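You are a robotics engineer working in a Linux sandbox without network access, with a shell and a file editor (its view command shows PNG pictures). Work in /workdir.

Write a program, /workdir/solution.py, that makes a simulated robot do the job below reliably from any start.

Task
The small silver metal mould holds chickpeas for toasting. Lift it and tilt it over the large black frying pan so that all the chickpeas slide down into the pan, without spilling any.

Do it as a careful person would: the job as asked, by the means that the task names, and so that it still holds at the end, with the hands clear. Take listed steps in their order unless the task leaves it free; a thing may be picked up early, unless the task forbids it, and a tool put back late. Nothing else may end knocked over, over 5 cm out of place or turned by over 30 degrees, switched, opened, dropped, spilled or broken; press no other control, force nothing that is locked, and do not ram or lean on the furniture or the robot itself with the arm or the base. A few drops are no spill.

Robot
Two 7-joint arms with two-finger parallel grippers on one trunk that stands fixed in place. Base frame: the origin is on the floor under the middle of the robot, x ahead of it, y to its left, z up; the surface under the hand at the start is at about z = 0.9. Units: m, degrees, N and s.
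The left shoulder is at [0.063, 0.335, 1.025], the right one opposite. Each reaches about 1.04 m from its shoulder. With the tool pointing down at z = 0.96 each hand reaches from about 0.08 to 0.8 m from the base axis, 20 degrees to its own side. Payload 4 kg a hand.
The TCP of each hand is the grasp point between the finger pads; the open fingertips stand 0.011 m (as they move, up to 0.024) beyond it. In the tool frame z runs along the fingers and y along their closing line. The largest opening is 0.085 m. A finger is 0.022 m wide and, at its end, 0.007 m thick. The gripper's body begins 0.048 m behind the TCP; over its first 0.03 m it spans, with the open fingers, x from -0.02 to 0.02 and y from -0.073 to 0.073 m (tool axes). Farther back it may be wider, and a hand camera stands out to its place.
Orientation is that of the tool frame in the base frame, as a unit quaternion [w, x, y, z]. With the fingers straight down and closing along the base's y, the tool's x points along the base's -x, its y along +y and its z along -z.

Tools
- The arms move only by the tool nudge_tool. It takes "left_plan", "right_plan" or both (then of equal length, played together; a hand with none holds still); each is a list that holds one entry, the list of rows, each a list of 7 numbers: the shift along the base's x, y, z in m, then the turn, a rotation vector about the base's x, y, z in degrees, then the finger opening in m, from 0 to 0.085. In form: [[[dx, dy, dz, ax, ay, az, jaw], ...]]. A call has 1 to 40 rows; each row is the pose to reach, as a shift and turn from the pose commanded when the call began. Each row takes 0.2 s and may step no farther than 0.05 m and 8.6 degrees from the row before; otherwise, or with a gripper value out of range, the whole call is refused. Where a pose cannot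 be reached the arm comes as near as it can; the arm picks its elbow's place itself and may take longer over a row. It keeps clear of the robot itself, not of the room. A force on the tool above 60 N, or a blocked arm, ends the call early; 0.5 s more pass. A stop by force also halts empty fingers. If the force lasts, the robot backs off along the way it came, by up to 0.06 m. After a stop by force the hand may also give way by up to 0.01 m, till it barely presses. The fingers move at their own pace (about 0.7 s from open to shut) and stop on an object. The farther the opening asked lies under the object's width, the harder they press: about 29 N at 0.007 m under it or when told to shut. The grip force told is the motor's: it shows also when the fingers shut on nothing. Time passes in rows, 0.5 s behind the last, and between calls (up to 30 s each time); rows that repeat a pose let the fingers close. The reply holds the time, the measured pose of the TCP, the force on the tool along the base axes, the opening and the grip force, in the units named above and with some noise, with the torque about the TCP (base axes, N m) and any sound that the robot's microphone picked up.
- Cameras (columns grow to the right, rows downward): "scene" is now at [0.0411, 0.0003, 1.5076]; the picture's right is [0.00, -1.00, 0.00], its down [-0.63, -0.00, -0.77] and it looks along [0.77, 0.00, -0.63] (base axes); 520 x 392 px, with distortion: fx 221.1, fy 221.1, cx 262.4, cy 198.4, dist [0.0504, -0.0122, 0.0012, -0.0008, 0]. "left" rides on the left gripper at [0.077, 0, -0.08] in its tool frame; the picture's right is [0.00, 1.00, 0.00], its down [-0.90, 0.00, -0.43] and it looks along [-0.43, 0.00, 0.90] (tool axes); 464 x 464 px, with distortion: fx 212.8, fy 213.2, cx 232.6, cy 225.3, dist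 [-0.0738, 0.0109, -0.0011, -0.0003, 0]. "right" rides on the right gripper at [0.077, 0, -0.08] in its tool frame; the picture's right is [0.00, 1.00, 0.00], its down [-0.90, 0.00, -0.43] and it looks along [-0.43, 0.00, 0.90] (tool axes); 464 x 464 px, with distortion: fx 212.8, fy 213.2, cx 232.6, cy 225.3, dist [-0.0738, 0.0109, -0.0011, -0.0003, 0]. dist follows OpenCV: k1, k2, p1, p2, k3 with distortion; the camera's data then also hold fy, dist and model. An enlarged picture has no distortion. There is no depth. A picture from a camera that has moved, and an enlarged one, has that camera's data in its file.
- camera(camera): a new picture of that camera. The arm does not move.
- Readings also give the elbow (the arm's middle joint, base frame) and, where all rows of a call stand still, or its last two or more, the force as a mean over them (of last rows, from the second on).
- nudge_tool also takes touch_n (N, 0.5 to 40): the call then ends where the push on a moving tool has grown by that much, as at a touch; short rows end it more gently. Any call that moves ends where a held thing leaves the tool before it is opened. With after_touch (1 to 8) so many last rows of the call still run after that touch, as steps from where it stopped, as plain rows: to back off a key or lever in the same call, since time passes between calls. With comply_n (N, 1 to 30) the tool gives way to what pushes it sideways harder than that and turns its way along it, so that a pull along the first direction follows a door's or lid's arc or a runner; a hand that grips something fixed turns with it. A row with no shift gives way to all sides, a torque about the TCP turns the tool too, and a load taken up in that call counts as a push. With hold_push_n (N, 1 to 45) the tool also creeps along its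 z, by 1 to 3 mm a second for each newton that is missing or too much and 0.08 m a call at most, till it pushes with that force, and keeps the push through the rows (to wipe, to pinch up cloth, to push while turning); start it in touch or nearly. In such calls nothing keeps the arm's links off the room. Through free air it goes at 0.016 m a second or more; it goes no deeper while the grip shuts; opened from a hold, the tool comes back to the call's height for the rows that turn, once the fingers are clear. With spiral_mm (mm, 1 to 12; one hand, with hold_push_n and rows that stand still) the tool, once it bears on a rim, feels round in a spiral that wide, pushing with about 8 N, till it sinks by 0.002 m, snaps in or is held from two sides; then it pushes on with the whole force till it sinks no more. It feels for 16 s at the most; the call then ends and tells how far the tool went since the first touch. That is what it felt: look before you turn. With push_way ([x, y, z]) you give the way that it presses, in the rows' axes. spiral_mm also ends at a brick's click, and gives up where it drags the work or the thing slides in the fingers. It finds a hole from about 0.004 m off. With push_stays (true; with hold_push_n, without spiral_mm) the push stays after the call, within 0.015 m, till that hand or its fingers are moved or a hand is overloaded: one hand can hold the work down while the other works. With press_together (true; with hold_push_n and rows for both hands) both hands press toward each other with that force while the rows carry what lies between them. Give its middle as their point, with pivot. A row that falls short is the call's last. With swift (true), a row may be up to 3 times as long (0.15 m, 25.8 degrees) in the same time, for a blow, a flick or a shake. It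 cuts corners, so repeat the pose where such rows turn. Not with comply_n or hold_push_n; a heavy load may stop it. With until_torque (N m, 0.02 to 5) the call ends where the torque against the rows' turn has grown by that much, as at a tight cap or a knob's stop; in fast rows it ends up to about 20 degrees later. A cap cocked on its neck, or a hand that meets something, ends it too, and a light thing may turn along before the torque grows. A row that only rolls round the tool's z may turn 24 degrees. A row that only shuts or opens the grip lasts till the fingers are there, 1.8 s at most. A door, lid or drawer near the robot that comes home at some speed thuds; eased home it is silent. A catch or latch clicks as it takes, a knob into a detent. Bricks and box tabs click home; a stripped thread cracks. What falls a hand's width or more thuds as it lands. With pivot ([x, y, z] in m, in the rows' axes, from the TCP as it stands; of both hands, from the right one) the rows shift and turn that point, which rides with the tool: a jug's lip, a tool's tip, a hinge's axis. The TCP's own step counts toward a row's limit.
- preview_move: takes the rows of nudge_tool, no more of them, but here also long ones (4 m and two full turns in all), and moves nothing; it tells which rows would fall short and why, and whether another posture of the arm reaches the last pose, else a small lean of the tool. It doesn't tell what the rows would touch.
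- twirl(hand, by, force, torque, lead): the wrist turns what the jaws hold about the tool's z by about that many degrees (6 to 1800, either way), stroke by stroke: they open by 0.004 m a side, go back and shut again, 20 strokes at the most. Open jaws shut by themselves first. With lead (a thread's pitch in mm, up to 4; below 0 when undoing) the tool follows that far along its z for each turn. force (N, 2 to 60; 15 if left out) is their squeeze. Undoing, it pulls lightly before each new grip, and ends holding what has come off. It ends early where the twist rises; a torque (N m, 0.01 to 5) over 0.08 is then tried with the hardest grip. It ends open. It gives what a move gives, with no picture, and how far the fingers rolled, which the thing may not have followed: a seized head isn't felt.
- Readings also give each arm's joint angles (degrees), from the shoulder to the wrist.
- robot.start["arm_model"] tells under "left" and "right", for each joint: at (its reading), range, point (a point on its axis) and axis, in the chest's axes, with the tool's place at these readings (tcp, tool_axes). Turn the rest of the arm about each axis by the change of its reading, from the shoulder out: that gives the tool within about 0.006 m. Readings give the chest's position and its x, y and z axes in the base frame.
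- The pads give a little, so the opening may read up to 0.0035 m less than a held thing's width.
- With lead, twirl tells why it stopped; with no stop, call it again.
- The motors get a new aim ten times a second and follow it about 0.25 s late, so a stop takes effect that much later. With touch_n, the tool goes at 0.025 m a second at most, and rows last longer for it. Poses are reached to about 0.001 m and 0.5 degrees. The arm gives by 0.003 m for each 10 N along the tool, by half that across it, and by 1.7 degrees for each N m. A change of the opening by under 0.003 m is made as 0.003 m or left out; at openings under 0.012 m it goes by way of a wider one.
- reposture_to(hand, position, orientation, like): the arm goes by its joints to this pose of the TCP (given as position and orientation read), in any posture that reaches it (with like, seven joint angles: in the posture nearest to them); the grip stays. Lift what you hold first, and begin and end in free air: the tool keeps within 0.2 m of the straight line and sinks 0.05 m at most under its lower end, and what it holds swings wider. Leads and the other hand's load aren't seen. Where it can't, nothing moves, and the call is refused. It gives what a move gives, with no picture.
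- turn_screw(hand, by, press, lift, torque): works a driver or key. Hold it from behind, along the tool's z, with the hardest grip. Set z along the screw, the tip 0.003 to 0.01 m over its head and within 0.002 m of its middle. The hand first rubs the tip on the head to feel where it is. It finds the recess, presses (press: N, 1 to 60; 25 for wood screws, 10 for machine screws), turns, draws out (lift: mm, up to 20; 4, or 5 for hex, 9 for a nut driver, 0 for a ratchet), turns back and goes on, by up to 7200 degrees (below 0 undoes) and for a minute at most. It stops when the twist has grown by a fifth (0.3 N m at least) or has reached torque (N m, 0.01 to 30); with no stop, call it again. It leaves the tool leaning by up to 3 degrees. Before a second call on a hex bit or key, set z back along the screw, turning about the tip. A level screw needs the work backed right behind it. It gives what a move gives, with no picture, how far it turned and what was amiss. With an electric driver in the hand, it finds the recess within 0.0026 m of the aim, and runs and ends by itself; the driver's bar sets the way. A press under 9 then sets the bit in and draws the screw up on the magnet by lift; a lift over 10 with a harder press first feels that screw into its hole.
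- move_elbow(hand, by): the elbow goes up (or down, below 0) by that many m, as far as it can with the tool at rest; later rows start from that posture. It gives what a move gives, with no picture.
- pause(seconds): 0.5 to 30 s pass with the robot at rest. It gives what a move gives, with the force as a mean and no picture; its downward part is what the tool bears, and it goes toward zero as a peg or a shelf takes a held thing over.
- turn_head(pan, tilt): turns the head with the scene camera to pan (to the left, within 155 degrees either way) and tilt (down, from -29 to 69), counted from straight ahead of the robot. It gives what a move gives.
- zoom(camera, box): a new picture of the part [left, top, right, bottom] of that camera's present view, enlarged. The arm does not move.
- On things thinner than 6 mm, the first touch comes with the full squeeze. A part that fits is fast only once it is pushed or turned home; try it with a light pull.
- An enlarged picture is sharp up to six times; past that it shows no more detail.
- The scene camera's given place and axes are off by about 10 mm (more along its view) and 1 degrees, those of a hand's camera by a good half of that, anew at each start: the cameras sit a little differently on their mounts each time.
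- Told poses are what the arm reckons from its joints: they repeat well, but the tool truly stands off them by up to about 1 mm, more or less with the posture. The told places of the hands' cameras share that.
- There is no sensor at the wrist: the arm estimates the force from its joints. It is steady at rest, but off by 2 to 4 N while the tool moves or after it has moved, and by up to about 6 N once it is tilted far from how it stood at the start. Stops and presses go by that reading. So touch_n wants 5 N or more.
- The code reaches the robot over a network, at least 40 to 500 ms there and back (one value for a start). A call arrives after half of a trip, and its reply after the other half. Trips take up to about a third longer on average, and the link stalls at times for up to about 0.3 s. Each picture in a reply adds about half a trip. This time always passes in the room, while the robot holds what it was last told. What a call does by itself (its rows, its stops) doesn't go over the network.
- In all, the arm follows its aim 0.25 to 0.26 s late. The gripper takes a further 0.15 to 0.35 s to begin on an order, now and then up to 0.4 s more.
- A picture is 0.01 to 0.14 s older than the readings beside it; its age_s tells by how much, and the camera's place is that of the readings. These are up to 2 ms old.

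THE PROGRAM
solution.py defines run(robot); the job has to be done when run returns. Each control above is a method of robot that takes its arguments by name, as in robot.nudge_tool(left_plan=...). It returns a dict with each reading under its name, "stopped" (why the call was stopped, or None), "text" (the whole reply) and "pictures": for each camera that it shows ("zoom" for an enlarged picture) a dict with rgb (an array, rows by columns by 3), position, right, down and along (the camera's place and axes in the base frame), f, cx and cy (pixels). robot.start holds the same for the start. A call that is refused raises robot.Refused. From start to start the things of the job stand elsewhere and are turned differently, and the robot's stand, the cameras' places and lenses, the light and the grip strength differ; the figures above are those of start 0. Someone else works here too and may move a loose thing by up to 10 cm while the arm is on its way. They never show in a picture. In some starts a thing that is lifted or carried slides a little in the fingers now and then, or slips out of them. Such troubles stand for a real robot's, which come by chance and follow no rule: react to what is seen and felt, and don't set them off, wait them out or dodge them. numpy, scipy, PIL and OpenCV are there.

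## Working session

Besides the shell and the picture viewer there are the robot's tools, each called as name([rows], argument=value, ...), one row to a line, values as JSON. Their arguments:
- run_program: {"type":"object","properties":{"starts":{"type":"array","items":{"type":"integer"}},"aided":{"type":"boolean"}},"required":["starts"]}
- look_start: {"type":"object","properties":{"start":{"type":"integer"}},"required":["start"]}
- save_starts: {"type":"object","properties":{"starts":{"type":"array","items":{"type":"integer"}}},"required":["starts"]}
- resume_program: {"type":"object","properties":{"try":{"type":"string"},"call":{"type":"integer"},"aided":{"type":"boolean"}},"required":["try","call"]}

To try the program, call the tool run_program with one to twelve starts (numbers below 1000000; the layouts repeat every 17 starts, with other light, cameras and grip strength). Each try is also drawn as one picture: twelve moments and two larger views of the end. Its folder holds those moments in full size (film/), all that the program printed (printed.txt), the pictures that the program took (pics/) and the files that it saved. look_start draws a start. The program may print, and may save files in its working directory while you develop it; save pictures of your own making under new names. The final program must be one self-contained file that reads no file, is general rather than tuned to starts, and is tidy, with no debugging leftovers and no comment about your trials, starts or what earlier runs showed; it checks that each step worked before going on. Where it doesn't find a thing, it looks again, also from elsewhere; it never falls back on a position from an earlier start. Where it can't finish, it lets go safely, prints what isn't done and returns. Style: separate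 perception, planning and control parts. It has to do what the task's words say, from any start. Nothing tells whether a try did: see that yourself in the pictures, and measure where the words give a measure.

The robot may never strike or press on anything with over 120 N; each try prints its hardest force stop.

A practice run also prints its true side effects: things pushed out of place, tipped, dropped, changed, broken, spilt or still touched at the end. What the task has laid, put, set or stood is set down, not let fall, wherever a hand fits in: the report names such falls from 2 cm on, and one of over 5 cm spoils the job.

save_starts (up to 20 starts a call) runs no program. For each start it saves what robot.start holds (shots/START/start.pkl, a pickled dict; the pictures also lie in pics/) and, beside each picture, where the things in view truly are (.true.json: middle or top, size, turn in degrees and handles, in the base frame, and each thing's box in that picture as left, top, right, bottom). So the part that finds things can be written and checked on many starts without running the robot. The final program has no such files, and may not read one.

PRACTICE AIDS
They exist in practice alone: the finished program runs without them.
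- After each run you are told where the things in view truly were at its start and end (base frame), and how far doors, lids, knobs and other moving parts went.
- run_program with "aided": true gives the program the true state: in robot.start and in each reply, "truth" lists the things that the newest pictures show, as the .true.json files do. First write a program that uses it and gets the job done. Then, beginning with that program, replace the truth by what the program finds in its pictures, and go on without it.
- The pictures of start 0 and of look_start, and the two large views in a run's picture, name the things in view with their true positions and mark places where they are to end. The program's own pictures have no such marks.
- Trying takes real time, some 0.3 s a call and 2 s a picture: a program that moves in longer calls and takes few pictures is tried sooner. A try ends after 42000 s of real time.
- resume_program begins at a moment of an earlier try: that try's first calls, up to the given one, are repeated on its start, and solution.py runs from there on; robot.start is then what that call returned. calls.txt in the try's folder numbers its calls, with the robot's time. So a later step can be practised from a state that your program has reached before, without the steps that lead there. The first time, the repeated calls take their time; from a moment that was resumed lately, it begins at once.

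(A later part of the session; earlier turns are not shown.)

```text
truly, at the end (base frame, m): flan mould middle [0.441, 0.217, 0.924], turned -99.0 degrees; large frying pan middle [0.837, -0.283, 0.951], turned -98.0 degrees; dishwasher quick button middle [0.388, 0.373, 0.783], slid to -0.0 (shut 0.0, open 0.002); dishwasher intensive button middle [0.388, 0.405, 0.783], slid to -0.0 (shut 0.0, open 0.002); dishwasher auto button middle [0.388, 0.437, 0.783], slid to -0.0 (shut 0.0, open 0.002); dishwasher eco button middle [0.388, 0.469, 0.783], slid to -0.0 (shut 0.0, open 0.002); dishwasher power button middle [0.388, 0.513, 0.783], slid to -0.0 (shut 0.0, open 0.002); dishwasher delay button middle [0.388, 0.176, 0.783], slid to -0.0 (shut 0.0, open 0.002); dishwasher half load button middle [0.388, 0.139, 0.783], slid to -0.0 (shut 0.0, open 0.002); sponge middle [0.46, -0.75, 0.916]; saucepan middle [0.601, -0.402, 0.967], turned 75.0 degrees; dishwasher start button middle [0.388, 0.041, 0.783], slid to -0.0 (shut 0.0, open 0.002); front right ring knob middle [0.412, -0.58, 0.8], turned to 0.0 degrees (shut 0.0, open 240.0); back right ring knob middle [0.412, -0.511, 0.8], turned to 0.0 degrees (shut 0.0, open 240.0); back left ring knob middle [0.412, -0.442, 0.8], turned to 0.0 degrees (shut 0.0, open 240.0)
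truly, parts that move: oven function knob turns from 0 (shut) to 180 (open) degrees: 0 at the start, 0 to 0 on the way, 0 at the end; dishwasher half load button slides from 0 (shut) to 2 (open) mm: -0 at the start, -0 to -0 on the way, -0 at the end; dishwasher delay button slides from 0 (shut) to 2 (open) mm: -0 at the start, -0 to -0 on the way, -0 at the end; dishwasher start button slides from 0 (shut) to 2 (open) mm: -0 at the start, -0 to -0 on the way, -0 at the end; oven temperature knob turns from 0 (shut) to 275 (open) degrees: 0 at the start, 0 to 0 on the way, 0 at the end; front right ring knob turns from 0 (shut) to 240 (open) degrees: 0 at the start, 0 to 0 on the way, 0 at the end; back right ring knob turns from 0 (shut) to 240 (open) degrees: 0 at the start, 0 to 0 on the way, 0 at the end; dishwasher power button slides from 0 (shut) to 2 (open) mm: -0 at the start, -0 to -0 on the way, -0 at the end
2] -73.0 38 in tool [-0.01  -0.001  0.003] pan [0.837, -0.283, 0.951]
half_tilt_scene mould [0.819, -0.198, 1.032] -73.0 38 in tool [-0.01  -0.001  0.003] pan [0.837, -0.283, 0.951]
 path 48.0 [ 0.817 -0.205  1.   ] [0.8172, -0.205, 0.9993] 0.2 [30.4, 63.1, -18.9, 33.7, 24.6, 33.3, 66.3] 0.0741 [1.0, -1.1, 1.1] None []
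 path 54.7 [ 0.817 -0.205  1.   ] [0.8168, -0.2044, 1.0008] 0.5 [27.6, 64.5, -31.2, 33.2, 39.0, 35.5, 135.9] 0.0741 [1.2, -0.5, 0.7] None []
 path 56.2 [ 0.817 -0.204  1.001] [0.8166, -0.2045, 1.0006] 0.2 [27.6, 64.5, -31.1, 33.2, 39.0, 35.4, 135.8] 0.0741 [1.1, -0.6, 0.6] None []
tilted mould [0.827, -0.204, 1.005] -2.0 120 in tool [-0.011  0.001  0.004] pan [0.837, -0.283, 0.951]
tilted_scene mould [0.827, -0.204, 1.005] -2.0 120 in tool [-0.011  0.001  0.004] pan [0.837, -0.283, 0.951]
 path 61.3 [ 0.817 -0.205  1.04 ] [0.8174, -0.2053, 1.0398] 0.3 [31.8, 62.0, -14.9, 27.9, 16.7, 38.8, 30.4] 0.0741 [1.4, -0.3, -0.7] None []
 path 63.5 [ 0.817 -0.205  1.055] [0.8168, -0.2048, 1.0556] 0.4 [34.2, 54.6, -1.6, 60.2, 1.7, -9.4, -0.5] 0.0741 [0.8, -1.1, -0.3] None []
after mould [0.818, -0.205, 1.046] -62.0 0 in tool [-0.009 -0.001  0.004] pan [0.837, -0.283, 0.951]
 path 67.8 [0.44  0.217 1.054] [0.4388, 0.2162, 1.0534] 0.1 [-52.6, 28.4, -28.9, 124.3, 112.9, -70.7, -34.2] 0.0741 [2.4, -1.5, -0.6] None []
back mould [0.439, 0.216, 1.043] -99.0 0 in tool [-0.01  -0.     0.003] pan [0.837, -0.283, 0.951]
 path 69.6 [0.44  0.217 0.946] [0.4406, 0.217, 0.9455] 0.3 [-49.3, 46.3, -25.5, 127.2, 110.7, -60.5, -15.3] 0.0741 [1.4, -0.5, 0.0] None []
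 path 71.3 [0.44  0.217 0.926] [0.4406, 0.2171, 0.9346] 0.3 [-49.0, 48.1, -25.1, 127.1, 110.4, -59.7, -13.5] 0.0741 [1.5, -0.1, 1.8] stopped in row 5 (left hand): the force on the tool changed by as much as was asked; the commanded pose now lies on the row's line, as far along as the tool got []
 path 72.9 [0.441 0.217 0.935] [0.4405, 0.2171, 0.9346] 0.2 [-49.1, 48.1, -25.1, 127.1, 110.5, -59.7, -13.5] 0.085 [1.3, -0.2, 1.4] None []
 path 74.5 [0.417 0.288 0.937] [0.4174, 0.2894, 0.9371] 0.2 [-56.8, 47.0, -19.6, 122.8, 122.6, -68.4, -18.1] 0.085 [1.2, 0.2, -0.7] None []
 path 76.1 [0.394 0.362 1.044] [0.3935, 0.3621, 1.0445] 0.5 [-59.8, 22.4, -14.7, 111.4, 134.9, -84.7, -42.9] 0.085 [1.4, -1.0, -1.6] None []
released mould [0.441, 0.217, 0.924] -99.0 0 in tool [-0.027 -0.002  0.193] pan [0.837, -0.283, 0.951]
end_pan mould [0.441, 0.217, 0.924] -99.0 0 in tool [-0.027 -0.002  0.193] pan [0.837, -0.283, 0.951]

start 4: the program ran to its end; ended at 75 s after 45 calls; force stops 0; side effects: none; picture: runs/004_start4/film.png
truly, at the start (base frame, m): flan mould middle [0.492, -0.028, 0.924], turned -156.0 degrees; large frying pan middle [0.787, -0.333, 0.951], turned -98.0 degrees; oven function knob middle [0.362, -0.273, 0.8], turned to 0.0 degrees (shut 0.0, open 180.0); dishwasher half load button middle [0.338, 0.089, 0.783], slid to -0.0 (shut 0.0, open 0.002); dishwasher delay button middle [0.338, 0.126, 0.783], slid to -0.0 (shut 0.0, open 0.002); oven temperature knob middle [0.362, -0.343, 0.8], turned to 0.0 degrees (shut 0.0, open 275.0); dishwasher start button middle [0.338, -0.009, 0.783], slid to -0.0 (shut 0.0, open 0.002); saucepan middle [0.551, -0.452, 0.967], turned 75.0 degrees
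truly, at the end (base frame, m): flan mould middle [0.492, -0.029, 0.924], turned -156.0 degrees; large frying pan middle [0.787, -0.333, 0.951], turned -98.0 degrees; dishwasher delay button middle [0.338, 0.126, 0.783], slid to -0.0 (shut 0.0, open 0.002); dishwasher half load button middle [0.338, 0.089, 0.783], slid to -0.0 (shut 0.0, open 0.002); dishwasher start button middle [0.338, -0.009, 0.783], slid to -0.0 (shut 0.0, open 0.002); dishwasher quick button middle [0.338, 0.323, 0.783], slid to -0.0 (shut 0.0, open 0.002); dishwasher intensive button middle [0.338, 0.355, 0.783], slid to -0.0 (shut 0.0, open 0.002); saucepan middle [0.551, -0.452, 0.967], turned 75.0 degrees; dishwasher auto button middle [0.338, 0.387, 0.783], slid to -0.0 (shut 0.0, open 0.002); dishwasher eco button middle [0.338, 0.419, 0.783], slid to -0.0 (shut 0.0, open 0.002); back right ring knob middle [0.362, -0.561, 0.8], turned to 0.0 degrees (shut 0.0, open 240.0); back left ring knob middle [0.362, -0.492, 0.8], turned to 0.0 degrees (shut 0.0, open 240.0); sponge middle [0.41, -0.8, 0.916]; front right ring knob middle [0.362, -0.63, 0.8], turned to 0.0 degrees (shut 0.0, open 240.0); front left ring knob middle [0.362, -0.423, 0.8], turned to 0.0 degrees (shut 0.0, open 240.0); slotted turner middle [0.735, -0.125, 0.951], turned -49.0 degrees
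truly, parts that move: oven function knob turns from 0 (shut) to 180 (open) degrees: 0 at the start, 0 to 0 on the way, 0 at the end; dishwasher half load button slides from 0 (shut) to 2 (open) mm: -0 at the start, -0 to -0 on the way, -0 at the end; dishwasher delay button slides from 0 (shut) to 2 (open) mm: -0 at the start, -0 to -0 on the way, -0 at the end; oven temperature knob turns from 0 (shut) to 275 (open) degrees: 0 at the start, 0 to 0 on the way, 0 at the end; dishwasher start button slides from 0 (shut) to 2 (open) mm: -0 at the start, -0 to -0 on the way, -0 at the end; back right ring knob turns from 0 (shut) to 240 (open) degrees: 0 at the start, 0 to 0 on the way, 0 at the end; back left ring knob turns from 0 (shut) to 240 (open) degrees: 0 at the start, 0 to 0 on the way, 0 at the end; front right ring knob turns from 0 (shut) to 240 (open) degrees: 0 at the start, 0 to 0 on the way, 0 at the end
l [-0.009  0.     0.003] pan [0.787, -0.333, 0.951]
half_tilt_scene mould [0.768, -0.25, 1.031] -150.0 39 in tool [-0.009  0.     0.003] pan [0.787, -0.333, 0.951]
 path 46.8 [ 0.767 -0.255  0.997] [0.7675, -0.2561, 0.9978] 0.1 [35.1, 62.3, -17.2, 33.9, 21.5, 35.3, 68.3] 0.0741 [0.0, -0.4, -0.2] None []
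 path 53.8 [ 0.767 -0.255  0.997] [0.7665, -0.2542, 0.9973] 0.3 [31.9, 63.3, -29.8, 34.8, 37.3, 36.5, 139.7] 0.0741 [1.4, -0.2, 2.0] None []
 path 55.2 [ 0.766 -0.254  0.997] [0.7663, -0.2544, 0.9968] 0.0 [32.0, 63.4, -29.8, 34.7, 37.2, 36.6, 139.7] 0.0741 [1.3, 0.0, 1.0] None []
tilted mould [0.774, -0.256, 1.001] 65.0 120 in tool [-0.009 -0.     0.003] pan [0.787, -0.333, 0.951]
tilted_scene mould [0.774, -0.256, 1.001] 65.0 120 in tool [-0.009 -0.     0.003] pan [0.787, -0.333, 0.951]
 path 60.4 [ 0.767 -0.255  1.04 ] [0.7675, -0.2555, 1.0397] 0.3 [36.8, 61.2, -12.5, 27.8, 14.0, 41.5, 31.2] 0.0741 [0.5, 0.3, 0.4] None []
 path 62.6 [ 0.767 -0.255  1.055] [0.7667, -0.2551, 1.0559] 0.2 [38.2, 53.4, -2.6, 63.2, -1.2, -11.5, 3.1] 0.0741 [-1.1, -0.9, 0.3] None []
after mould [0.767, -0.256, 1.045] -126.0 0 in tool [-0.01   0.     0.004] pan [0.787, -0.333, 0.951]
 path 65.6 [ 0.492 -0.028  1.054] [0.4913, -0.0278, 1.0529] 0.2 [-17.7, 32.5, -42.0, 123.2, 67.2, -40.8, -18.6] 0.0741 [1.4, -1.5, -1.2] None []
back mould [0.492, -0.028, 1.043] -156.0 0 in tool [-0.009 -0.001  0.003] pan [0.787, -0.333, 0.951]
 path 67.6 [ 0.492 -0.028  0.946] [0.4929, -0.0279, 0.9457] 0.3 [-10.7, 48.7, -33.2, 126.6, 56.6, -49.4, 5.8] 0.0741 [-1.8, -0.7, 0.0] None []
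 path 69.4 [ 0.492 -0.028  0.926] [0.4925, -0.0283, 0.9336] 0.5 [-10.5, 51.0, -32.5, 126.3, 57.2, -50.5, 7.6] 0.0731 [0.4, 0.0, -1.7] stopped in row 5 (left hand): the force on the tool changed by as much as was asked; the commanded pose now lies on the row's line, as far along as the tool got []
 path 70.8 [ 0.492 -0.028  0.934] [0.4925, -0.0283, 0.9338] 0.5 [-10.7, 50.9, -32.7, 126.1, 57.4, -50.1, 6.9] 0.0849 [-0.7, 0.4, -1.0] None []
 path 72.4 [0.467 0.043 0.937] [0.4659, 0.0431, 0.9371] 0.4 [-21.6, 48.7, -31.1, 133.0, 67.7, -52.6, 6.8] 0.0849 [1.0, -1.0, -0.3] None []
 path 74.1 [0.44  0.116 1.044] [0.4412, 0.1156, 1.0446] 0.2 [-31.1, 14.0, -27.8, 126.6, 104.9, -53.1, -49.3] 0.0849 [-0.5, -0.1, -1.0] None []
released mould [0.492, -0.029, 0.924] -156.0 0 in tool [-0.028  0.002  0.193] pan [0.787, -0.333, 0.951]
end_pan mould [0.492, -0.029, 0.924] -156.0 0 in tool [-0.028  0.002  0.193] pan [0.787, -0.333, 0.951]

start 5: the program ran to its end; ended at 76 s after 45 calls; force stops 0; side effects: none; picture: runs/004_start5/film.png
truly, at the start (base frame, m): flan mould middle [0.497, 0.347, 0.924], turned 130.0 degrees; large frying pan middle [0.787, -0.283, 0.951], turned -98.0 degrees; oven function knob middle [0.362, -0.223, 0.8], turned to 0.0 degrees (shut 0.0, open 180.0); dishwasher start button middle [0.338, 0.041, 0.783], slid to -0.0 (shut 0.0, open 0.002); oven temperature knob middle [0.362, -0.293, 0.8], turned to 0.0 degrees (shut 0.0, open 275.0)
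truly, at the end (base frame, m): flan mould middle [0.497, 0.352, 0.924], turned 128.0 degrees; large frying pan middle [0.787, -0.283, 0.951], turned -98.0 degrees; dishwasher eco button middle [0.338, 0.469, 0.783], slid to -0.0 (shut 0.0, open 0.002); dishwasher auto button middle [0.338, 0.437, 0.783], slid to -0.0 (shut 0.0, open 0.002); dishwasher power button middle [0.338, 0.513, 0.783], slid to -0.0 (shut 0.0, open 0.002); dishwasher intensive button middle [0.338, 0.405, 0.783], slid to -0.0 (shut 0.0, open 0.002); dishwasher quick button middle [0.338, 0.373, 0.783], slid to -0.0 (shut 0.0, open 0.002); sponge middle [0.41, -0.75, 0.916]; saucepan middle [0.551, -0.402, 0.967], turned 75.0 degrees; dishwasher delay button middle [0.338, 0.176, 0.783], slid to -0.0 (shut 0.0, open 0.002); front right ring knob middle [0.362, -0.58, 0.8], turned to 0.0 degrees (shut 0.0, open 240.0); back right ring knob middle [0.362, -0.511, 0.8], turned to 0.0 degrees (shut 0.0, open 240.0); dishwasher half load button middle [0.338, 0.139, 0.783], slid to -0.0 (shut 0.0, open 0.002); microwave door middle [0.528, -0.934, 1.051], turned to 0.0 degrees (shut 0.0, open 100.0); tongs arm middle [0.826, 0.439, 0.996], turned to 0.2 degrees (shut 0.0, open 18.0); back left ring knob middle [0.362, -0.442, 0.8], turned to 0.0 degrees (shut 0.0, open 240.0)
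truly, parts that move: oven function knob turns from 0 (shut) to 180 (open) degrees: 0 at the start, 0 to 0 on the way, 0 at the end; dishwasher start button slides from 0 (shut) to 2 (open) mm: -0 at the start, -0 to -0 on the way, -0 at the end; oven temperature knob turns from 0 (shut) to 275 (open) degrees: 0 at the start, 0 to 0 on the way, 0 at the end; front right ring knob turns from 0 (shut) to 240 (open) degrees: 0 at the start, 0 to 0 on the way, 0 at the end; back right ring knob turns from 0 (shut) to 240 (open) degrees: 0 at the start, 0 to 0 on the way, 0 at the end; microwave door turns from 0 (shut) to 100 (open) degrees: 0 at the start, 0 to 0 on the way, 0 at the end; back left ring knob turns from 0 (shut) to 240 (open) degrees: 0 at the start, 0 to 0 on the way, 0 at the end; tongs arm turns from 0 (shut) to 18 (open) degrees: 0.2 at the start, 0.2 to 0.2 on the way, 0.2 at the end
uld [0.769, -0.2, 1.035] 133.0 41 in tool [-0.007 -0.002  0.002] pan [0.787, -0.283, 0.951]
half_tilt_scene mould [0.769, -0.2, 1.035] 133.0 41 in tool [-0.007 -0.002  0.002] pan [0.787, -0.283, 0.951]
 path 47.2 [ 0.767 -0.205  0.997] [0.7671, -0.2059, 0.997] 0.3 [31.2, 56.0, -16.7, 47.8, 25.0, 28.4, 62.4] 0.0648 [0.6, 0.5, 1.7] None []
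 path 54.2 [ 0.767 -0.205  0.997] [0.7674, -0.2047, 0.9971] 0.4 [26.1, 58.5, -32.4, 47.1, 45.0, 32.3, 131.9] 0.0648 [1.0, 0.3, 2.2] None []
 path 55.6 [ 0.767 -0.205  0.997] [0.7674, -0.2047, 0.9973] 0.2 [26.1, 58.4, -32.4, 47.1, 45.0, 32.3, 131.8] 0.0648 [1.1, 0.3, 2.2] None []
tilted mould [0.776, -0.205, 1.001] 134.0 121 in tool [-0.009  0.001  0.003] pan [0.787, -0.283, 0.951]
tilted_scene mould [0.776, -0.205, 1.001] 134.0 121 in tool [-0.009  0.001  0.003] pan [0.787, -0.283, 0.951]
 path 60.8 [ 0.767 -0.205  1.04 ] [0.7669, -0.2054, 1.0394] 0.5 [33.5, 54.1, -11.0, 42.9, 14.4, 34.0, 28.2] 0.0648 [0.7, 0.1, 1.2] None []
 path 63.0 [ 0.767 -0.205  1.055] [0.767, -0.2035, 1.0553] 0.2 [34.3, 49.5, -4.7, 72.2, -2.0, -16.9, 5.3] 0.0648 [1.2, 0.1, 1.7] None []
after mould [0.769, -0.203, 1.048] 142.0 1 in tool [-0.007 -0.002  0.003] pan [0.787, -0.283, 0.951]
 path 67.4 [0.497 0.347 1.054] [0.4964, 0.3455, 1.0545] 0.5 [-54.6, 26.0, -12.0, 124.3, 102.2, -73.8, -31.4] 0.0616 [1.5, 0.1, 1.0] None []
back mould [0.497, 0.347, 1.053] 131.0 4 in tool [-0.002 -0.001 -0.   ] pan [0.787, -0.283, 0.951]
 path 69.2 [0.497 0.347 0.946] [0.4976, 0.347, 0.9456] 0.2 [-53.4, 43.4, -10.9, 127.0, 98.1, -68.7, -11.7] 0.0616 [0.2, 0.7, 3.3] None []
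 path 71.0 [0.497 0.347 0.926] [0.4975, 0.3479, 0.9296] 0.2 [-52.5, 45.9, -9.6, 126.9, 97.4, -68.9, -8.9] 0.0616 [1.3, 0.0, 3.4] stopped in row 5 (left hand): the force on the tool changed by as much as was asked; the commanded pose now lies on the row's line, as far along as the tool got []
 path 72.4 [0.498 0.348 0.93 ] [0.4975, 0.3479, 0.9295] 0.2 [-52.4, 45.9, -9.6, 126.9, 97.4, -68.9, -8.9] 0.0852 [0.8, 0.1, 3.1] None []
 path 73.8 [0.447 0.403 0.937] [0.4464, 0.4027, 0.9371] 0.2 [-61.3, 44.4, -4.9, 125.1, 109.5, -74.9, -11.7] 0.0852 [2.1, 0.5, 2.4] None []
 path 75.2 [0.396 0.461 1.044] [0.3957, 0.4611, 1.0443] 0.3 [-63.2, 19.8, 1.9, 114.8, 126.4, -84.1, -41.0] 0.0852 [0.4, 0.2, 1.2] None []
released mould [0.497, 0.352, 0.924] 128.0 0 in tool [-0.029 -0.003  0.189] pan [0.787, -0.283, 0.951]
end_pan mould [0.497, 0.352, 0.924] 128.0 0 in tool [-0.029 -0.003  0.189] pan [0.787, -0.283, 0.951]

start 6: the program ran to its end; ended at 73 s after 45 calls; force stops 0; side effects: flanera tipped; picture: runs/004_start6/film.png
truly, at the start (base frame, m): flan mould middle [0.579, 0.17, 0.924], turned 20.0 degrees; large frying pan middle [0.737, -0.283, 0.951], turned -98.0 degrees; dishwasher half load button middle [0.288, 0.139, 0.783], slid to -0.0 (shut 0.0, open 0.002); dishwasher delay button middle [0.288, 0.176, 0.783], slid to -0.0 (shut 0.0, open 0.002); saucepan middle [0.501, -0.402, 0.967], turned 75.0 degrees; oven function knob middle [0.312, -0.223, 0.8], turned to 0.0 degrees (shut 0.0, open 180.0); dishwasher start button middle [0.288, 0.041, 0.783], slid to -0.0 (shut 0.0, open 0.002); hood visor middle [0.657, -0.321, 1.495], slid to 0.0 (shut 0.0, open 0.15)
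truly, at the end (base frame, m): flan mould middle [0.802, 0.197, 0.929], turned 82.0 degrees; large frying pan middle [0.737, -0.283, 0.951], turned -98.0 degrees; tongs arm middle [0.776, 0.439, 0.996], turned to 0.2 degrees (shut 0.0, open 18.0); dishwasher quick button middle [0.288, 0.373, 0.783], slid to -0.0 (shut 0.0, open 0.002); kitchen tongs middle [0.804, 0.432, 1.02], turned 167.0 degrees; dishwasher delay button middle [0.288, 0.176, 0.783], slid to -0.0 (shut 0.0, open 0.002); saucepan middle [0.501, -0.402, 0.967], turned 75.0 degrees; dishwasher half load button middle [0.288, 0.139, 0.783], slid to -0.0 (shut 0.0, open 0.002); sponge middle [0.36, -0.75, 0.916]; salt jar middle [0.838, 0.367, 0.959], turned -90.0 degrees; nylon scraper middle [0.791, 0.509, 1.011], turned 73.0 degrees; utensil crock middle [0.815, 0.493, 0.97], turned -90.0 degrees; dishwasher power button middle [0.288, 0.513, 0.783], slid to -0.0 (shut 0.0, open 0.002); nylon serving spoon middle [0.84, 0.457, 1.044], turned -53.0 degrees; wooden fork middle [0.802, 0.526, 1.029], turned 88.0 degrees; hood light button middle [0.6, -0.521, 1.506], slid to -0.0 (shut 0.0, open 0.002)
truly, parts that move: dishwasher half load button slides from 0 (shut) to 2 (open) mm: -0 at the start, -0 to -0 on the way, -0 at the end; dishwasher delay button slides from 0 (shut) to 2 (open) mm: -0 at the start, -0 to -0 on the way, -0 at the end; oven function knob turns from 0 (shut) to 180 (open) degrees: 0 at the start, 0 to 0 on the way, 0 at the end; dishwasher start button slides from 0 (shut) to 2 (open) mm: -0 at the start, -0 to -0 on the way, -0 at the end; hood visor slides from 0 (shut) to 150 (open) mm: 0 at the start, 0 to 0 on the way, 0 at the end; dishwasher power button slides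 from 0 (shut) to 2 (open) mm: -0 at the start, -0 to -0 on the way, -0 at the end; front right ring knob turns from 0 (shut) to 240 (open) degrees: 0 at the start, 0 to 0 on the way, 0 at the end; back right ring knob turns from 0 (shut) to 240 (open) degrees: 0 at the start, 0 to 0 on the way, 0 at the end
 mould [0.721, -0.208, 1.037] 3.0 44 in tool [ 0.001 -0.001  0.006] pan [0.737, -0.283, 0.951]
 path 44.5 [ 0.717 -0.205  0.997] [0.7167, -0.2059, 0.9958] 0.1 [32.2, 49.7, -15.1, 61.3, 26.4, 21.1, 58.5] 0.0604 [-1.3, 0.4, -0.4] None []
 path 51.5 [ 0.717 -0.205  0.997] [0.7174, -0.2047, 0.9967] 0.2 [25.4, 52.4, -31.7, 60.6, 51.0, 26.5, 121.9] 0.0604 [-1.1, 0.1, 0.1] None []
 path 52.8 [ 0.717 -0.205  0.997] [0.7175, -0.2052, 0.9975] 0.2 [25.4, 52.5, -31.8, 60.4, 50.9, 26.6, 121.9] 0.0604 [-1.0, 0.0, 0.7] None []
tilted mould [0.721, -0.208, 0.993] -94.0 125 in tool [0.    0.    0.006] pan [0.737, -0.283, 0.951]
tilted_scene mould [0.721, -0.208, 0.993] -94.0 125 in tool [0.    0.    0.006] pan [0.737, -0.283, 0.951]
 path 57.6 [ 0.717 -0.205  1.04 ] [0.7171, -0.2054, 1.0397] 0.4 [34.8, 47.1, -9.8, 57.0, 13.9, 26.7, 27.2] 0.0604 [-1.0, 0.3, -0.2] None []
 path 60.4 [ 0.717 -0.205  1.055] [0.7165, -0.2042, 1.0551] 0.3 [35.0, 45.1, -6.4, 82.0, -2.9, -22.0, 6.8] 0.0591 [0.1, 0.7, -0.1] None []
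after mould [0.722, -0.208, 1.056] 21.0 8 in tool [ 0.003 -0.001  0.006] pan [0.737, -0.283, 0.951]
 path 63.5 [0.579 0.17  1.054] [0.5796, 0.1697, 1.0537] 0.1 [-34.8, 29.7, -29.2, 122.1, 78.5, -51.1, -27.6] 0.0591 [0.6, 0.3, 2.2] None []
back mould [0.584, 0.166, 1.055] 8.0 8 in tool [ 0.003 -0.001  0.005] pan [0.737, -0.283, 0.951]
 path 64.8 [0.579 0.17  0.946] [0.5792, 0.1697, 0.9721] 0.5 [-32.0, 42.4, -26.2, 125.2, 70.8, -53.7, -8.3] 0.0479 [-0.2, 1.6, 0.6] stopped in row 4 (left hand): the held thing left the tool; the commanded pose is now the measured one []
 path 67.9 [0.579 0.17  0.926] [0.5791, 0.1696, 0.9302] 0.2 [-30.7, 49.0, -24.4, 125.4, 68.5, -55.3, -0.8] 0.0495 [-1.1, -0.3, 1.2] stopped in row 12 (left hand): the force on the tool changed by as much as was asked; the commanded pose now lies on the row's line, as far along as the tool got []
 path 69.5 [0.579 0.17  0.93 ] [0.5792, 0.1696, 0.9301] 0.1 [-30.7, 49.0, -24.4, 125.3, 68.5, -55.3, -0.8] 0.0851 [-0.9, 0.1, 1.6] None []
 path 70.9 [0.534 0.23  0.937] [0.5328, 0.2304, 0.9375] 0.4 [-41.3, 46.1, -21.6, 130.0, 80.6, -58.6, -3.5] 0.0851 [-0.5, 0.2, 1.1] None []
 path 72.5 [0.486 0.291 1.044] [0.4867, 0.2912, 1.0439] 0.2 [-42.6, 15.0, -11.1, 122.9, 110.1, -62.7, -48.6] 0.0851 [-1.1, -0.9, 1.9] None []
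released mould [0.802, 0.197, 0.929] 82.0 82 in tool [ 0.035 -0.193  0.288] pan [0.737, -0.283, 0.951]
end_pan mould [0.802, 0.197, 0.929] 82.0 82 in tool [ 0.035 -0.193  0.288] pan [0.737, -0.283, 0.951]

start 7: the program ran to its end; ended at 78 s after 45 calls; force stops 0; side effects: none; picture: runs/004_start7/film.png
truly, at the start (base frame, m): flan mould middle [0.692, 0.176, 0.924], turned 137.0 degrees; large frying pan middle [0.787, -0.283, 0.951], turned -98.0 degrees; oven function knob middle [0.362, -0.223, 0.8], turned to 0.0 degrees (shut 0.0, open 180.0); oven temperature knob middle [0.362, -0.293, 0.8], turned to 0.0 degrees (shut 0.0, open 275.0); saucepan middle [0.551, -0.402, 0.967], turned 75.0 degrees
truly, at the end (base frame, m): flan mould middle [0.692, 0.175, 0.924], turned 139.0 degrees; large frying pan middle [0.787, -0.283, 0.951], turned -98.0 degrees; tongs arm middle [0.826, 0.439, 0.996], turned to 0.2 degrees (shut 0.0, open 18.0); kitchen tongs middle [0.854, 0.432, 1.02], turned 167.0 degrees; salt jar middle [0.888, 0.367, 0.959], turned -90.0 degrees; sponge middle [0.41, -0.75, 0.916]; nylon scraper middle [0.841, 0.509, 1.011], turned 73.0 degrees; dishwasher delay button middle [0.338, 0.176, 0.783], slid to -0.0 (shut 0.0, open 0.002); dishwasher quick button middle [0.338, 0.373, 0.783], slid to -0.0 (shut 0.0, open 0.002); nylon serving spoon middle [0.89, 0.457, 1.044], turned -53.0 degrees; saucepan middle [0.551, -0.402, 0.967], turned 75.0 degrees; utensil crock middle [0.865, 0.493, 0.97], turned -90.0 degrees; dishwasher intensive button middle [0.338, 0.405, 0.783], slid to -0.0 (shut 0.0, open 0.002); dishwasher half load button middle [0.338, 0.139, 0.783], slid to -0.0 (shut 0.0, open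 0.002); wooden fork middle [0.852, 0.526, 1.029], turned 88.0 degrees; dishwasher auto button middle [0.338, 0.437, 0.783], slid to -0.0 (shut 0.0, open 0.002)
truly, parts that move: oven function knob turns from 0 (shut) to 180 (open) degrees: 0 at the start, 0 to 0 on the way, 0 at the end; oven temperature knob turns from 0 (shut) to 275 (open) degrees: 0 at the start, 0 to 0 on the way, 0 at the end; front right ring knob turns from 0 (shut) to 240 (open) degrees: 0 at the start, 0 to 0 on the way, 0 at the end; back right ring knob turns from 0 (shut) to 240 (open) degrees: 0 at the start, 0 to 0 on the way, 0 at the end; back left ring knob turns from 0 (shut) to 240 (open) degrees: 0 at the start, 0 to 0 on the way, 0 at the end; tongs arm turns from 0 (shut) to 18 (open) degrees: 0.2 at the start, 0.2 to 0.2 on the way, 0.2 at the end; dishwasher quick button slides from 0 (shut) to 2 (open) mm: -0 at the start, -0 to -0 on the way, -0 at the end; dishwasher intensive button slides from 0 (shut) to 2 (open) mm: -0 at the start, -0 to -0 on the way, -0 at the end
.769, -0.198, 1.032] 131.0 39 in tool [-0.01  -0.     0.003] pan [0.787, -0.283, 0.951]
half_tilt_scene mould [0.769, -0.198, 1.032] 131.0 39 in tool [-0.01  -0.     0.003] pan [0.787, -0.283, 0.951]
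 path 47.4 [ 0.767 -0.205  0.997] [0.7672, -0.2052, 0.9969] 0.1 [30.6, 56.1, -18.0, 48.0, 26.3, 28.4, 62.1] 0.0655 [1.9, 1.5, 1.5] None []
 path 54.5 [ 0.767 -0.205  0.997] [0.7671, -0.2049, 0.9977] 0.3 [26.0, 58.3, -32.7, 47.6, 46.2, 31.9, 130.2] 0.0655 [1.2, 2.6, 1.9] None []
 path 55.9 [ 0.767 -0.205  0.998] [0.767, -0.2049, 0.9974] 0.1 [26.0, 58.3, -32.6, 47.6, 46.2, 31.8, 130.1] 0.0655 [1.1, 2.8, 2.2] None []
tilted mould [0.776, -0.206, 1.002] 135.0 120 in tool [-0.01   0.     0.003] pan [0.787, -0.283, 0.951]
tilted_scene mould [0.776, -0.206, 1.002] 135.0 120 in tool [-0.01   0.     0.003] pan [0.787, -0.283, 0.951]
 path 61.1 [ 0.767 -0.205  1.04 ] [0.7672, -0.2045, 1.0401] 0.2 [32.1, 54.2, -14.5, 43.2, 18.1, 33.9, 27.1] 0.0655 [1.9, 0.7, -0.2] None []
 path 64.2 [ 0.767 -0.205  1.055] [0.7675, -0.2043, 1.0561] 0.2 [36.1, 49.4, -1.4, 72.0, 0.3, -16.5, 1.0] 0.0655 [2.1, 3.1, 2.4] None []
after mould [0.768, -0.206, 1.046] 140.0 0 in tool [-0.009  0.001  0.004] pan [0.787, -0.283, 0.951]
 path 68.3 [0.692 0.176 1.054] [0.6917, 0.1748, 1.0527] 0.2 [-22.6, 33.7, -24.9, 112.2, 57.8, -40.9, -22.3] 0.0655 [1.8, 4.6, 1.9] None []
back mould [0.692, 0.174, 1.043] 139.0 0 in tool [-0.009  0.     0.003] pan [0.787, -0.283, 0.951]
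 path 70.5 [0.692 0.176 0.946] [0.6921, 0.1758, 0.9458] 0.4 [-18.1, 47.0, -18.8, 115.3, 48.6, -51.8, -5.4] 0.0655 [2.1, 4.5, 2.7] None []
 path 72.3 [0.692 0.176 0.926] [0.6918, 0.1758, 0.9344] 0.4 [-18.0, 48.9, -18.5, 115.2, 48.3, -53.4, -3.6] 0.0655 [3.9, 4.8, 4.0] stopped in row 5 (left hand): the force on the tool changed by as much as was asked; the commanded pose now lies on the row's line, as far along as the tool got []
 path 74.0 [0.692 0.176 0.934] [0.6918, 0.1758, 0.9344] 0.2 [-18.0, 48.9, -18.5, 115.2, 48.3, -53.4, -3.6] 0.0851 [3.7, 4.7, 3.3] None []
 path 75.4 [0.634 0.223 0.937] [0.6332, 0.2238, 0.9373] 0.3 [-26.1, 46.2, -16.9, 124.6, 55.2, -59.2, -1.4] 0.0851 [2.3, 2.5, 1.0] None []
 path 77.3 [0.574 0.272 1.044] [0.5741, 0.2729, 1.0444] 0.4 [-35.8, 16.7, -19.2, 121.0, 93.6, -42.0, -52.8] 0.0851 [2.4, 1.9, 2.3] None []
released mould [0.692, 0.175, 0.924] 139.0 0 in tool [-0.027  0.001  0.193] pan [0.787, -0.283, 0.951]
end_pan mould [0.692, 0.175, 0.924] 139.0 0 in tool [-0.027  0.001  0.193] pan [0.787, -0.283, 0.951]

start 8: the program ran to its end; ended at 73 s after 45 calls; force stops 0; side effects: none; picture: runs/004_start8/film.png
truly, at the start (base frame, m): flan mould middle [0.33, 0.142, 0.924], turned -46.0 degrees; large frying pan middle [0.737, -0.233, 0.951], turned -98.0 degrees; saucepan middle [0.501, -0.352, 0.967], turned 75.0 degrees; oven function knob middle [0.312, -0.173, 0.8], turned to 0.0 degrees (shut 0.0, open 180.0); oven temperature knob middle [0.312, -0.243, 0.8], turned to 0.0 degrees (shut 0.0, open 275.0); dishwasher half load button middle [0.288, 0.189, 0.783], slid to -0.0 (shut 0.0, open 0.002); dishwasher delay button middle [0.288, 0.226, 0.783], slid to -0.0 (shut 0.0, open 0.002); front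 left ring knob middle [0.312, -0.323, 0.8], turned to 0.0 degrees (shut 0.0, open 240.0); dishwasher start button middle [0.288, 0.091, 0.783], slid to -0.0 (shut 0.0, open 0.002)
truly, at the end (base frame, m): flan mould middle [0.331, 0.14, 0.924], turned -41.0 degrees; large frying pan middle [0.737, -0.233, 0.951], turned -98.0 degrees; dishwasher delay button middle [0.288, 0.226, 0.783], slid to -0.0 (shut 0.0, open 0.002); dishwasher half load button middle [0.288, 0.189, 0.783], slid to -0.0 (shut 0.0, open 0.002); dishwasher quick button middle [0.288, 0.423, 0.783], slid to -0.0 (shut 0.0, open 0.002); dishwasher intensive button middle [0.288, 0.455, 0.783], slid to -0.0 (shut 0.0, open 0.002); dishwasher auto button middle [0.288, 0.487, 0.783], slid to -0.0 (shut 0.0, open 0.002); sponge middle [0.36, -0.7, 0.916]; dishwasher start button middle [0.288, 0.091, 0.783], slid to -0.0 (shut 0.0, open 0.002); dishwasher eco button middle [0.288, 0.519, 0.783], slid to -0.0 (shut 0.0, open 0.002); saucepan middle [0.501, -0.352, 0.967], turned 75.0 degrees; dishwasher power button middle [0.288, 0.563, 0.783], slid to -0.0 (shut 0.0, open 0.002); front right ring knob middle [0.312, -0.53, 0.8], turned to 0.0 degrees (shut 0.0, open 240.0); microwave door middle [0.478, -0.884, 1.051], turned to 0.0 degrees (shut 0.0, open 100.0); back right ring knob middle [0.312, -0.461, 0.8], turned to 0.0 degrees (shut 0.0, open 240.0); back left ring knob middle [0.312, -0.392, 0.8], turned to 0.0 degrees (shut 0.0, open 240.0)
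truly, parts that move: oven function knob turns from 0 (shut) to 180 (open) degrees: 0 at the start, 0 to 0 on the way, 0 at the end; oven temperature knob turns from 0 (shut) to 275 (open) degrees: 0 at the start, 0 to 0 on the way, 0 at the end; dishwasher half load button slides from 0 (shut) to 2 (open) mm: -0 at the start, -0 to -0 on the way, -0 at the end; dishwasher delay button slides from 0 (shut) to 2 (open) mm: -0 at the start, -0 to -0 on the way, -0 at the end; front left ring knob turns from 0 (shut) to 240 (open) degrees: 0 at the start, 0 to 0 on the way, 0 at the end; dishwasher start button slides from 0 (shut) to 2 (open) mm: -0 at the start, -0 to -0 on the way, -0 at the end; front right ring knob turns from 0 (shut) to 240 (open) degrees: 0 at the start, 0 to 0 on the way, 0 at the end; microwave door turns from 0 (shut) to 100 (open) degrees: 0 at the start, 0 to 0 on the way, 0 at the end
31] 3.0 39 in tool [-0.008 -0.001  0.005] pan [0.737, -0.233, 0.951]
half_tilt_scene mould [0.72, -0.15, 1.031] 3.0 39 in tool [-0.008 -0.001  0.005] pan [0.737, -0.233, 0.951]
 path 45.8 [ 0.717 -0.155  0.997] [0.7169, -0.1558, 0.9978] 0.2 [28.9, 45.3, -14.5, 69.5, 28.4, 17.5, 55.2] 0.0652 [-1.2, -0.8, 0.0] None []
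 path 52.8 [ 0.717 -0.155  0.997] [0.7177, -0.154, 0.9973] 0.3 [21.4, 47.9, -30.2, 69.7, 55.5, 22.3, 114.7] 0.0652 [-1.6, -2.2, -0.6] None []
 path 54.2 [ 0.718 -0.154  0.997] [0.7176, -0.1543, 0.9968] 0.1 [21.5, 47.9, -30.1, 69.7, 55.6, 22.2, 114.6] 0.0652 [-1.1, -2.4, -0.5] None []
tilted mould [0.727, -0.155, 0.998] -94.0 120 in tool [-0.008  0.002  0.005] pan [0.737, -0.233, 0.951]
tilted_scene mould [0.727, -0.155, 0.998] -94.0 120 in tool [-0.008  0.002  0.005] pan [0.737, -0.233, 0.951]
 path 59.0 [ 0.717 -0.155  1.04 ] [0.7161, -0.1556, 1.0408] 0.2 [31.5, 42.4, -9.5, 66.3, 14.2, 22.0, 25.7] 0.0652 [-0.6, -1.9, 0.0] None []
 path 61.1 [ 0.717 -0.155  1.055] [0.7169, -0.1539, 1.054] 0.2 [31.6, 41.9, -7.1, 89.2, -2.8, -26.0, 7.1] 0.0652 [-1.2, -1.9, 1.1] None []
after mould [0.72, -0.155, 1.045] 23.0 0 in tool [-0.008 -0.001  0.005] pan [0.737, -0.233, 0.951]
 path 64.7 [0.33  0.142 1.054] [0.3303, 0.141, 1.0544] 0.3 [-49.1, 32.8, -42.7, 122.6, 129.4, -72.9, -39.3] 0.0652 [0.6, -3.4, 2.2] None []
back mould [0.331, 0.139, 1.045] -41.0 0 in tool [-0.009 -0.001  0.004] pan [0.737, -0.233, 0.951]
 path 66.3 [0.33  0.142 0.946] [0.3291, 0.1415, 0.9454] 0.1 [-44.2, 50.0, -36.9, 126.1, 132.3, -58.3, -26.2] 0.0652 [0.5, -1.6, 2.5] None []
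 path 67.9 [0.33  0.142 0.926] [0.3305, 0.1421, 0.9337] 0.3 [-43.6, 51.8, -36.0, 125.9, 132.5, -57.2, -24.9] 0.0652 [0.0, -1.5, 2.8] stopped in row 5 (left hand): the force on the tool changed by as much as was asked; the commanded pose now lies on the row's line, as far along as the tool got []
 path 69.5 [0.33  0.142 0.934] [0.3305, 0.1421, 0.9337] 0.1 [-43.6, 51.8, -36.0, 125.9, 132.5, -57.2, -24.9] 0.0852 [-0.2, -1.5, 2.2] None []
 path 71.0 [0.344 0.216 0.937] [0.3437, 0.2166, 0.9376] 0.4 [-49.1, 51.0, -30.4, 117.8, 141.6, -70.0, -28.7] 0.0852 [0.6, -2.8, 3.9] None []
 path 72.5 [0.359 0.292 1.044] [0.3587, 0.2921, 1.0438] 0.3 [-54.7, 28.5, -30.9, 105.3, 147.4, -88.7, -44.3] 0.0852 [-0.2, -1.1, 1.2] None []
released mould [0.331, 0.14, 0.924] -41.0 0 in tool [-0.025 -0.001  0.194] pan [0.737, -0.233, 0.951]
end_pan mould [0.331, 0.14, 0.924] -41.0 0 in tool [-0.025 -0.001  0.194] pan [0.737, -0.233, 0.951]

start 9: the program ran to its end; ended at 77 s after 45 calls; force stops 0; side effects: none; picture: runs/004_start9/film.png
truly, at the start (base frame, m): flan mould middle [0.396, 0.364, 0.924], turned -136.0 degrees; large frying pan middle [0.787, -0.233, 0.951], turned -98.0 degrees; oven function knob middle [0.362, -0.173, 0.8], turned to 0.0 degrees (shut 0.0, open 180.0); dishwasher start button middle [0.338, 0.091, 0.783], slid to -0.0 (shut 0.0, open 0.002); oven temperature knob middle [0.362, -0.243, 0.8], turned to 0.0 degrees (shut 0.0, open 275.0)
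truly, at the end (base frame, m): flan mould middle [0.398, 0.36, 0.924], turned -120.0 degrees; large frying pan middle [0.787, -0.233, 0.951], turned -98.0 degrees; dishwasher auto button middle [0.338, 0.487, 0.783], slid to -0.0 (shut 0.0, open 0.002); dishwasher eco button middle [0.338, 0.519, 0.783], slid to -0.0 (shut 0.0, open 0.002); dishwasher intensive button middle [0.338, 0.455, 0.783], slid to -0.0 (shut 0.0, open 0.002); dishwasher power button middle [0.338, 0.563, 0.783], slid to -0.0 (shut 0.0, open 0.002); dishwasher quick button middle [0.338, 0.423, 0.783], slid to -0.0 (shut 0.0, open 0.002); sponge middle [0.41, -0.7, 0.916]; microwave door middle [0.528, -0.884, 1.051], turned to 0.0 degrees (shut 0.0, open 100.0); dishwasher delay button middle [0.338, 0.226, 0.783], slid to -0.0 (shut 0.0, open 0.002); saucepan middle [0.551, -0.352, 0.967], turned 75.0 degrees; dishwasher half load button middle [0.338, 0.189, 0.783], slid to -0.0 (shut 0.0, open 0.002); front right ring knob middle [0.362, -0.53, 0.8], turned to 0.0 degrees (shut 0.0, open 240.0); back right ring knob middle [0.362, -0.461, 0.8], turned to 0.0 degrees (shut 0.0, open 240.0)
truly, parts that move: oven function knob turns from 0 (shut) to 180 (open) degrees: 0 at the start, 0 to 0 on the way, 0 at the end; dishwasher start button slides from 0 (shut) to 2 (open) mm: -0 at the start, -0 to -0 on the way, -0 at the end; oven temperature knob turns from 0 (shut) to 275 (open) degrees: 0 at the start, 0 to 0 on the way, 0 at the end; microwave door turns from 0 (shut) to 100 (open) degrees: 0 at the start, 0 to 0 on the way, 0 at the end; front right ring knob turns from 0 (shut) to 240 (open) degrees: 0 at the start, 0 to 0 on the way, 0 at the end; back right ring knob turns from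 0 (shut) to 240 (open) degrees: 0 at the start, 0 to 0 on the way, 0 at the end; tongs arm turns from 0 (shut) to 18 (open) degrees: 0.2 at the start, 0.2 to 0.2 on the way, 0.2 at the end; dishwasher quick button slides from 0 (shut) to 2 (open) mm: -0 at the start, -0 to -0 on the way, -0 at the end
ol [-0.008  0.001  0.004] pan [0.787, -0.233, 0.951]
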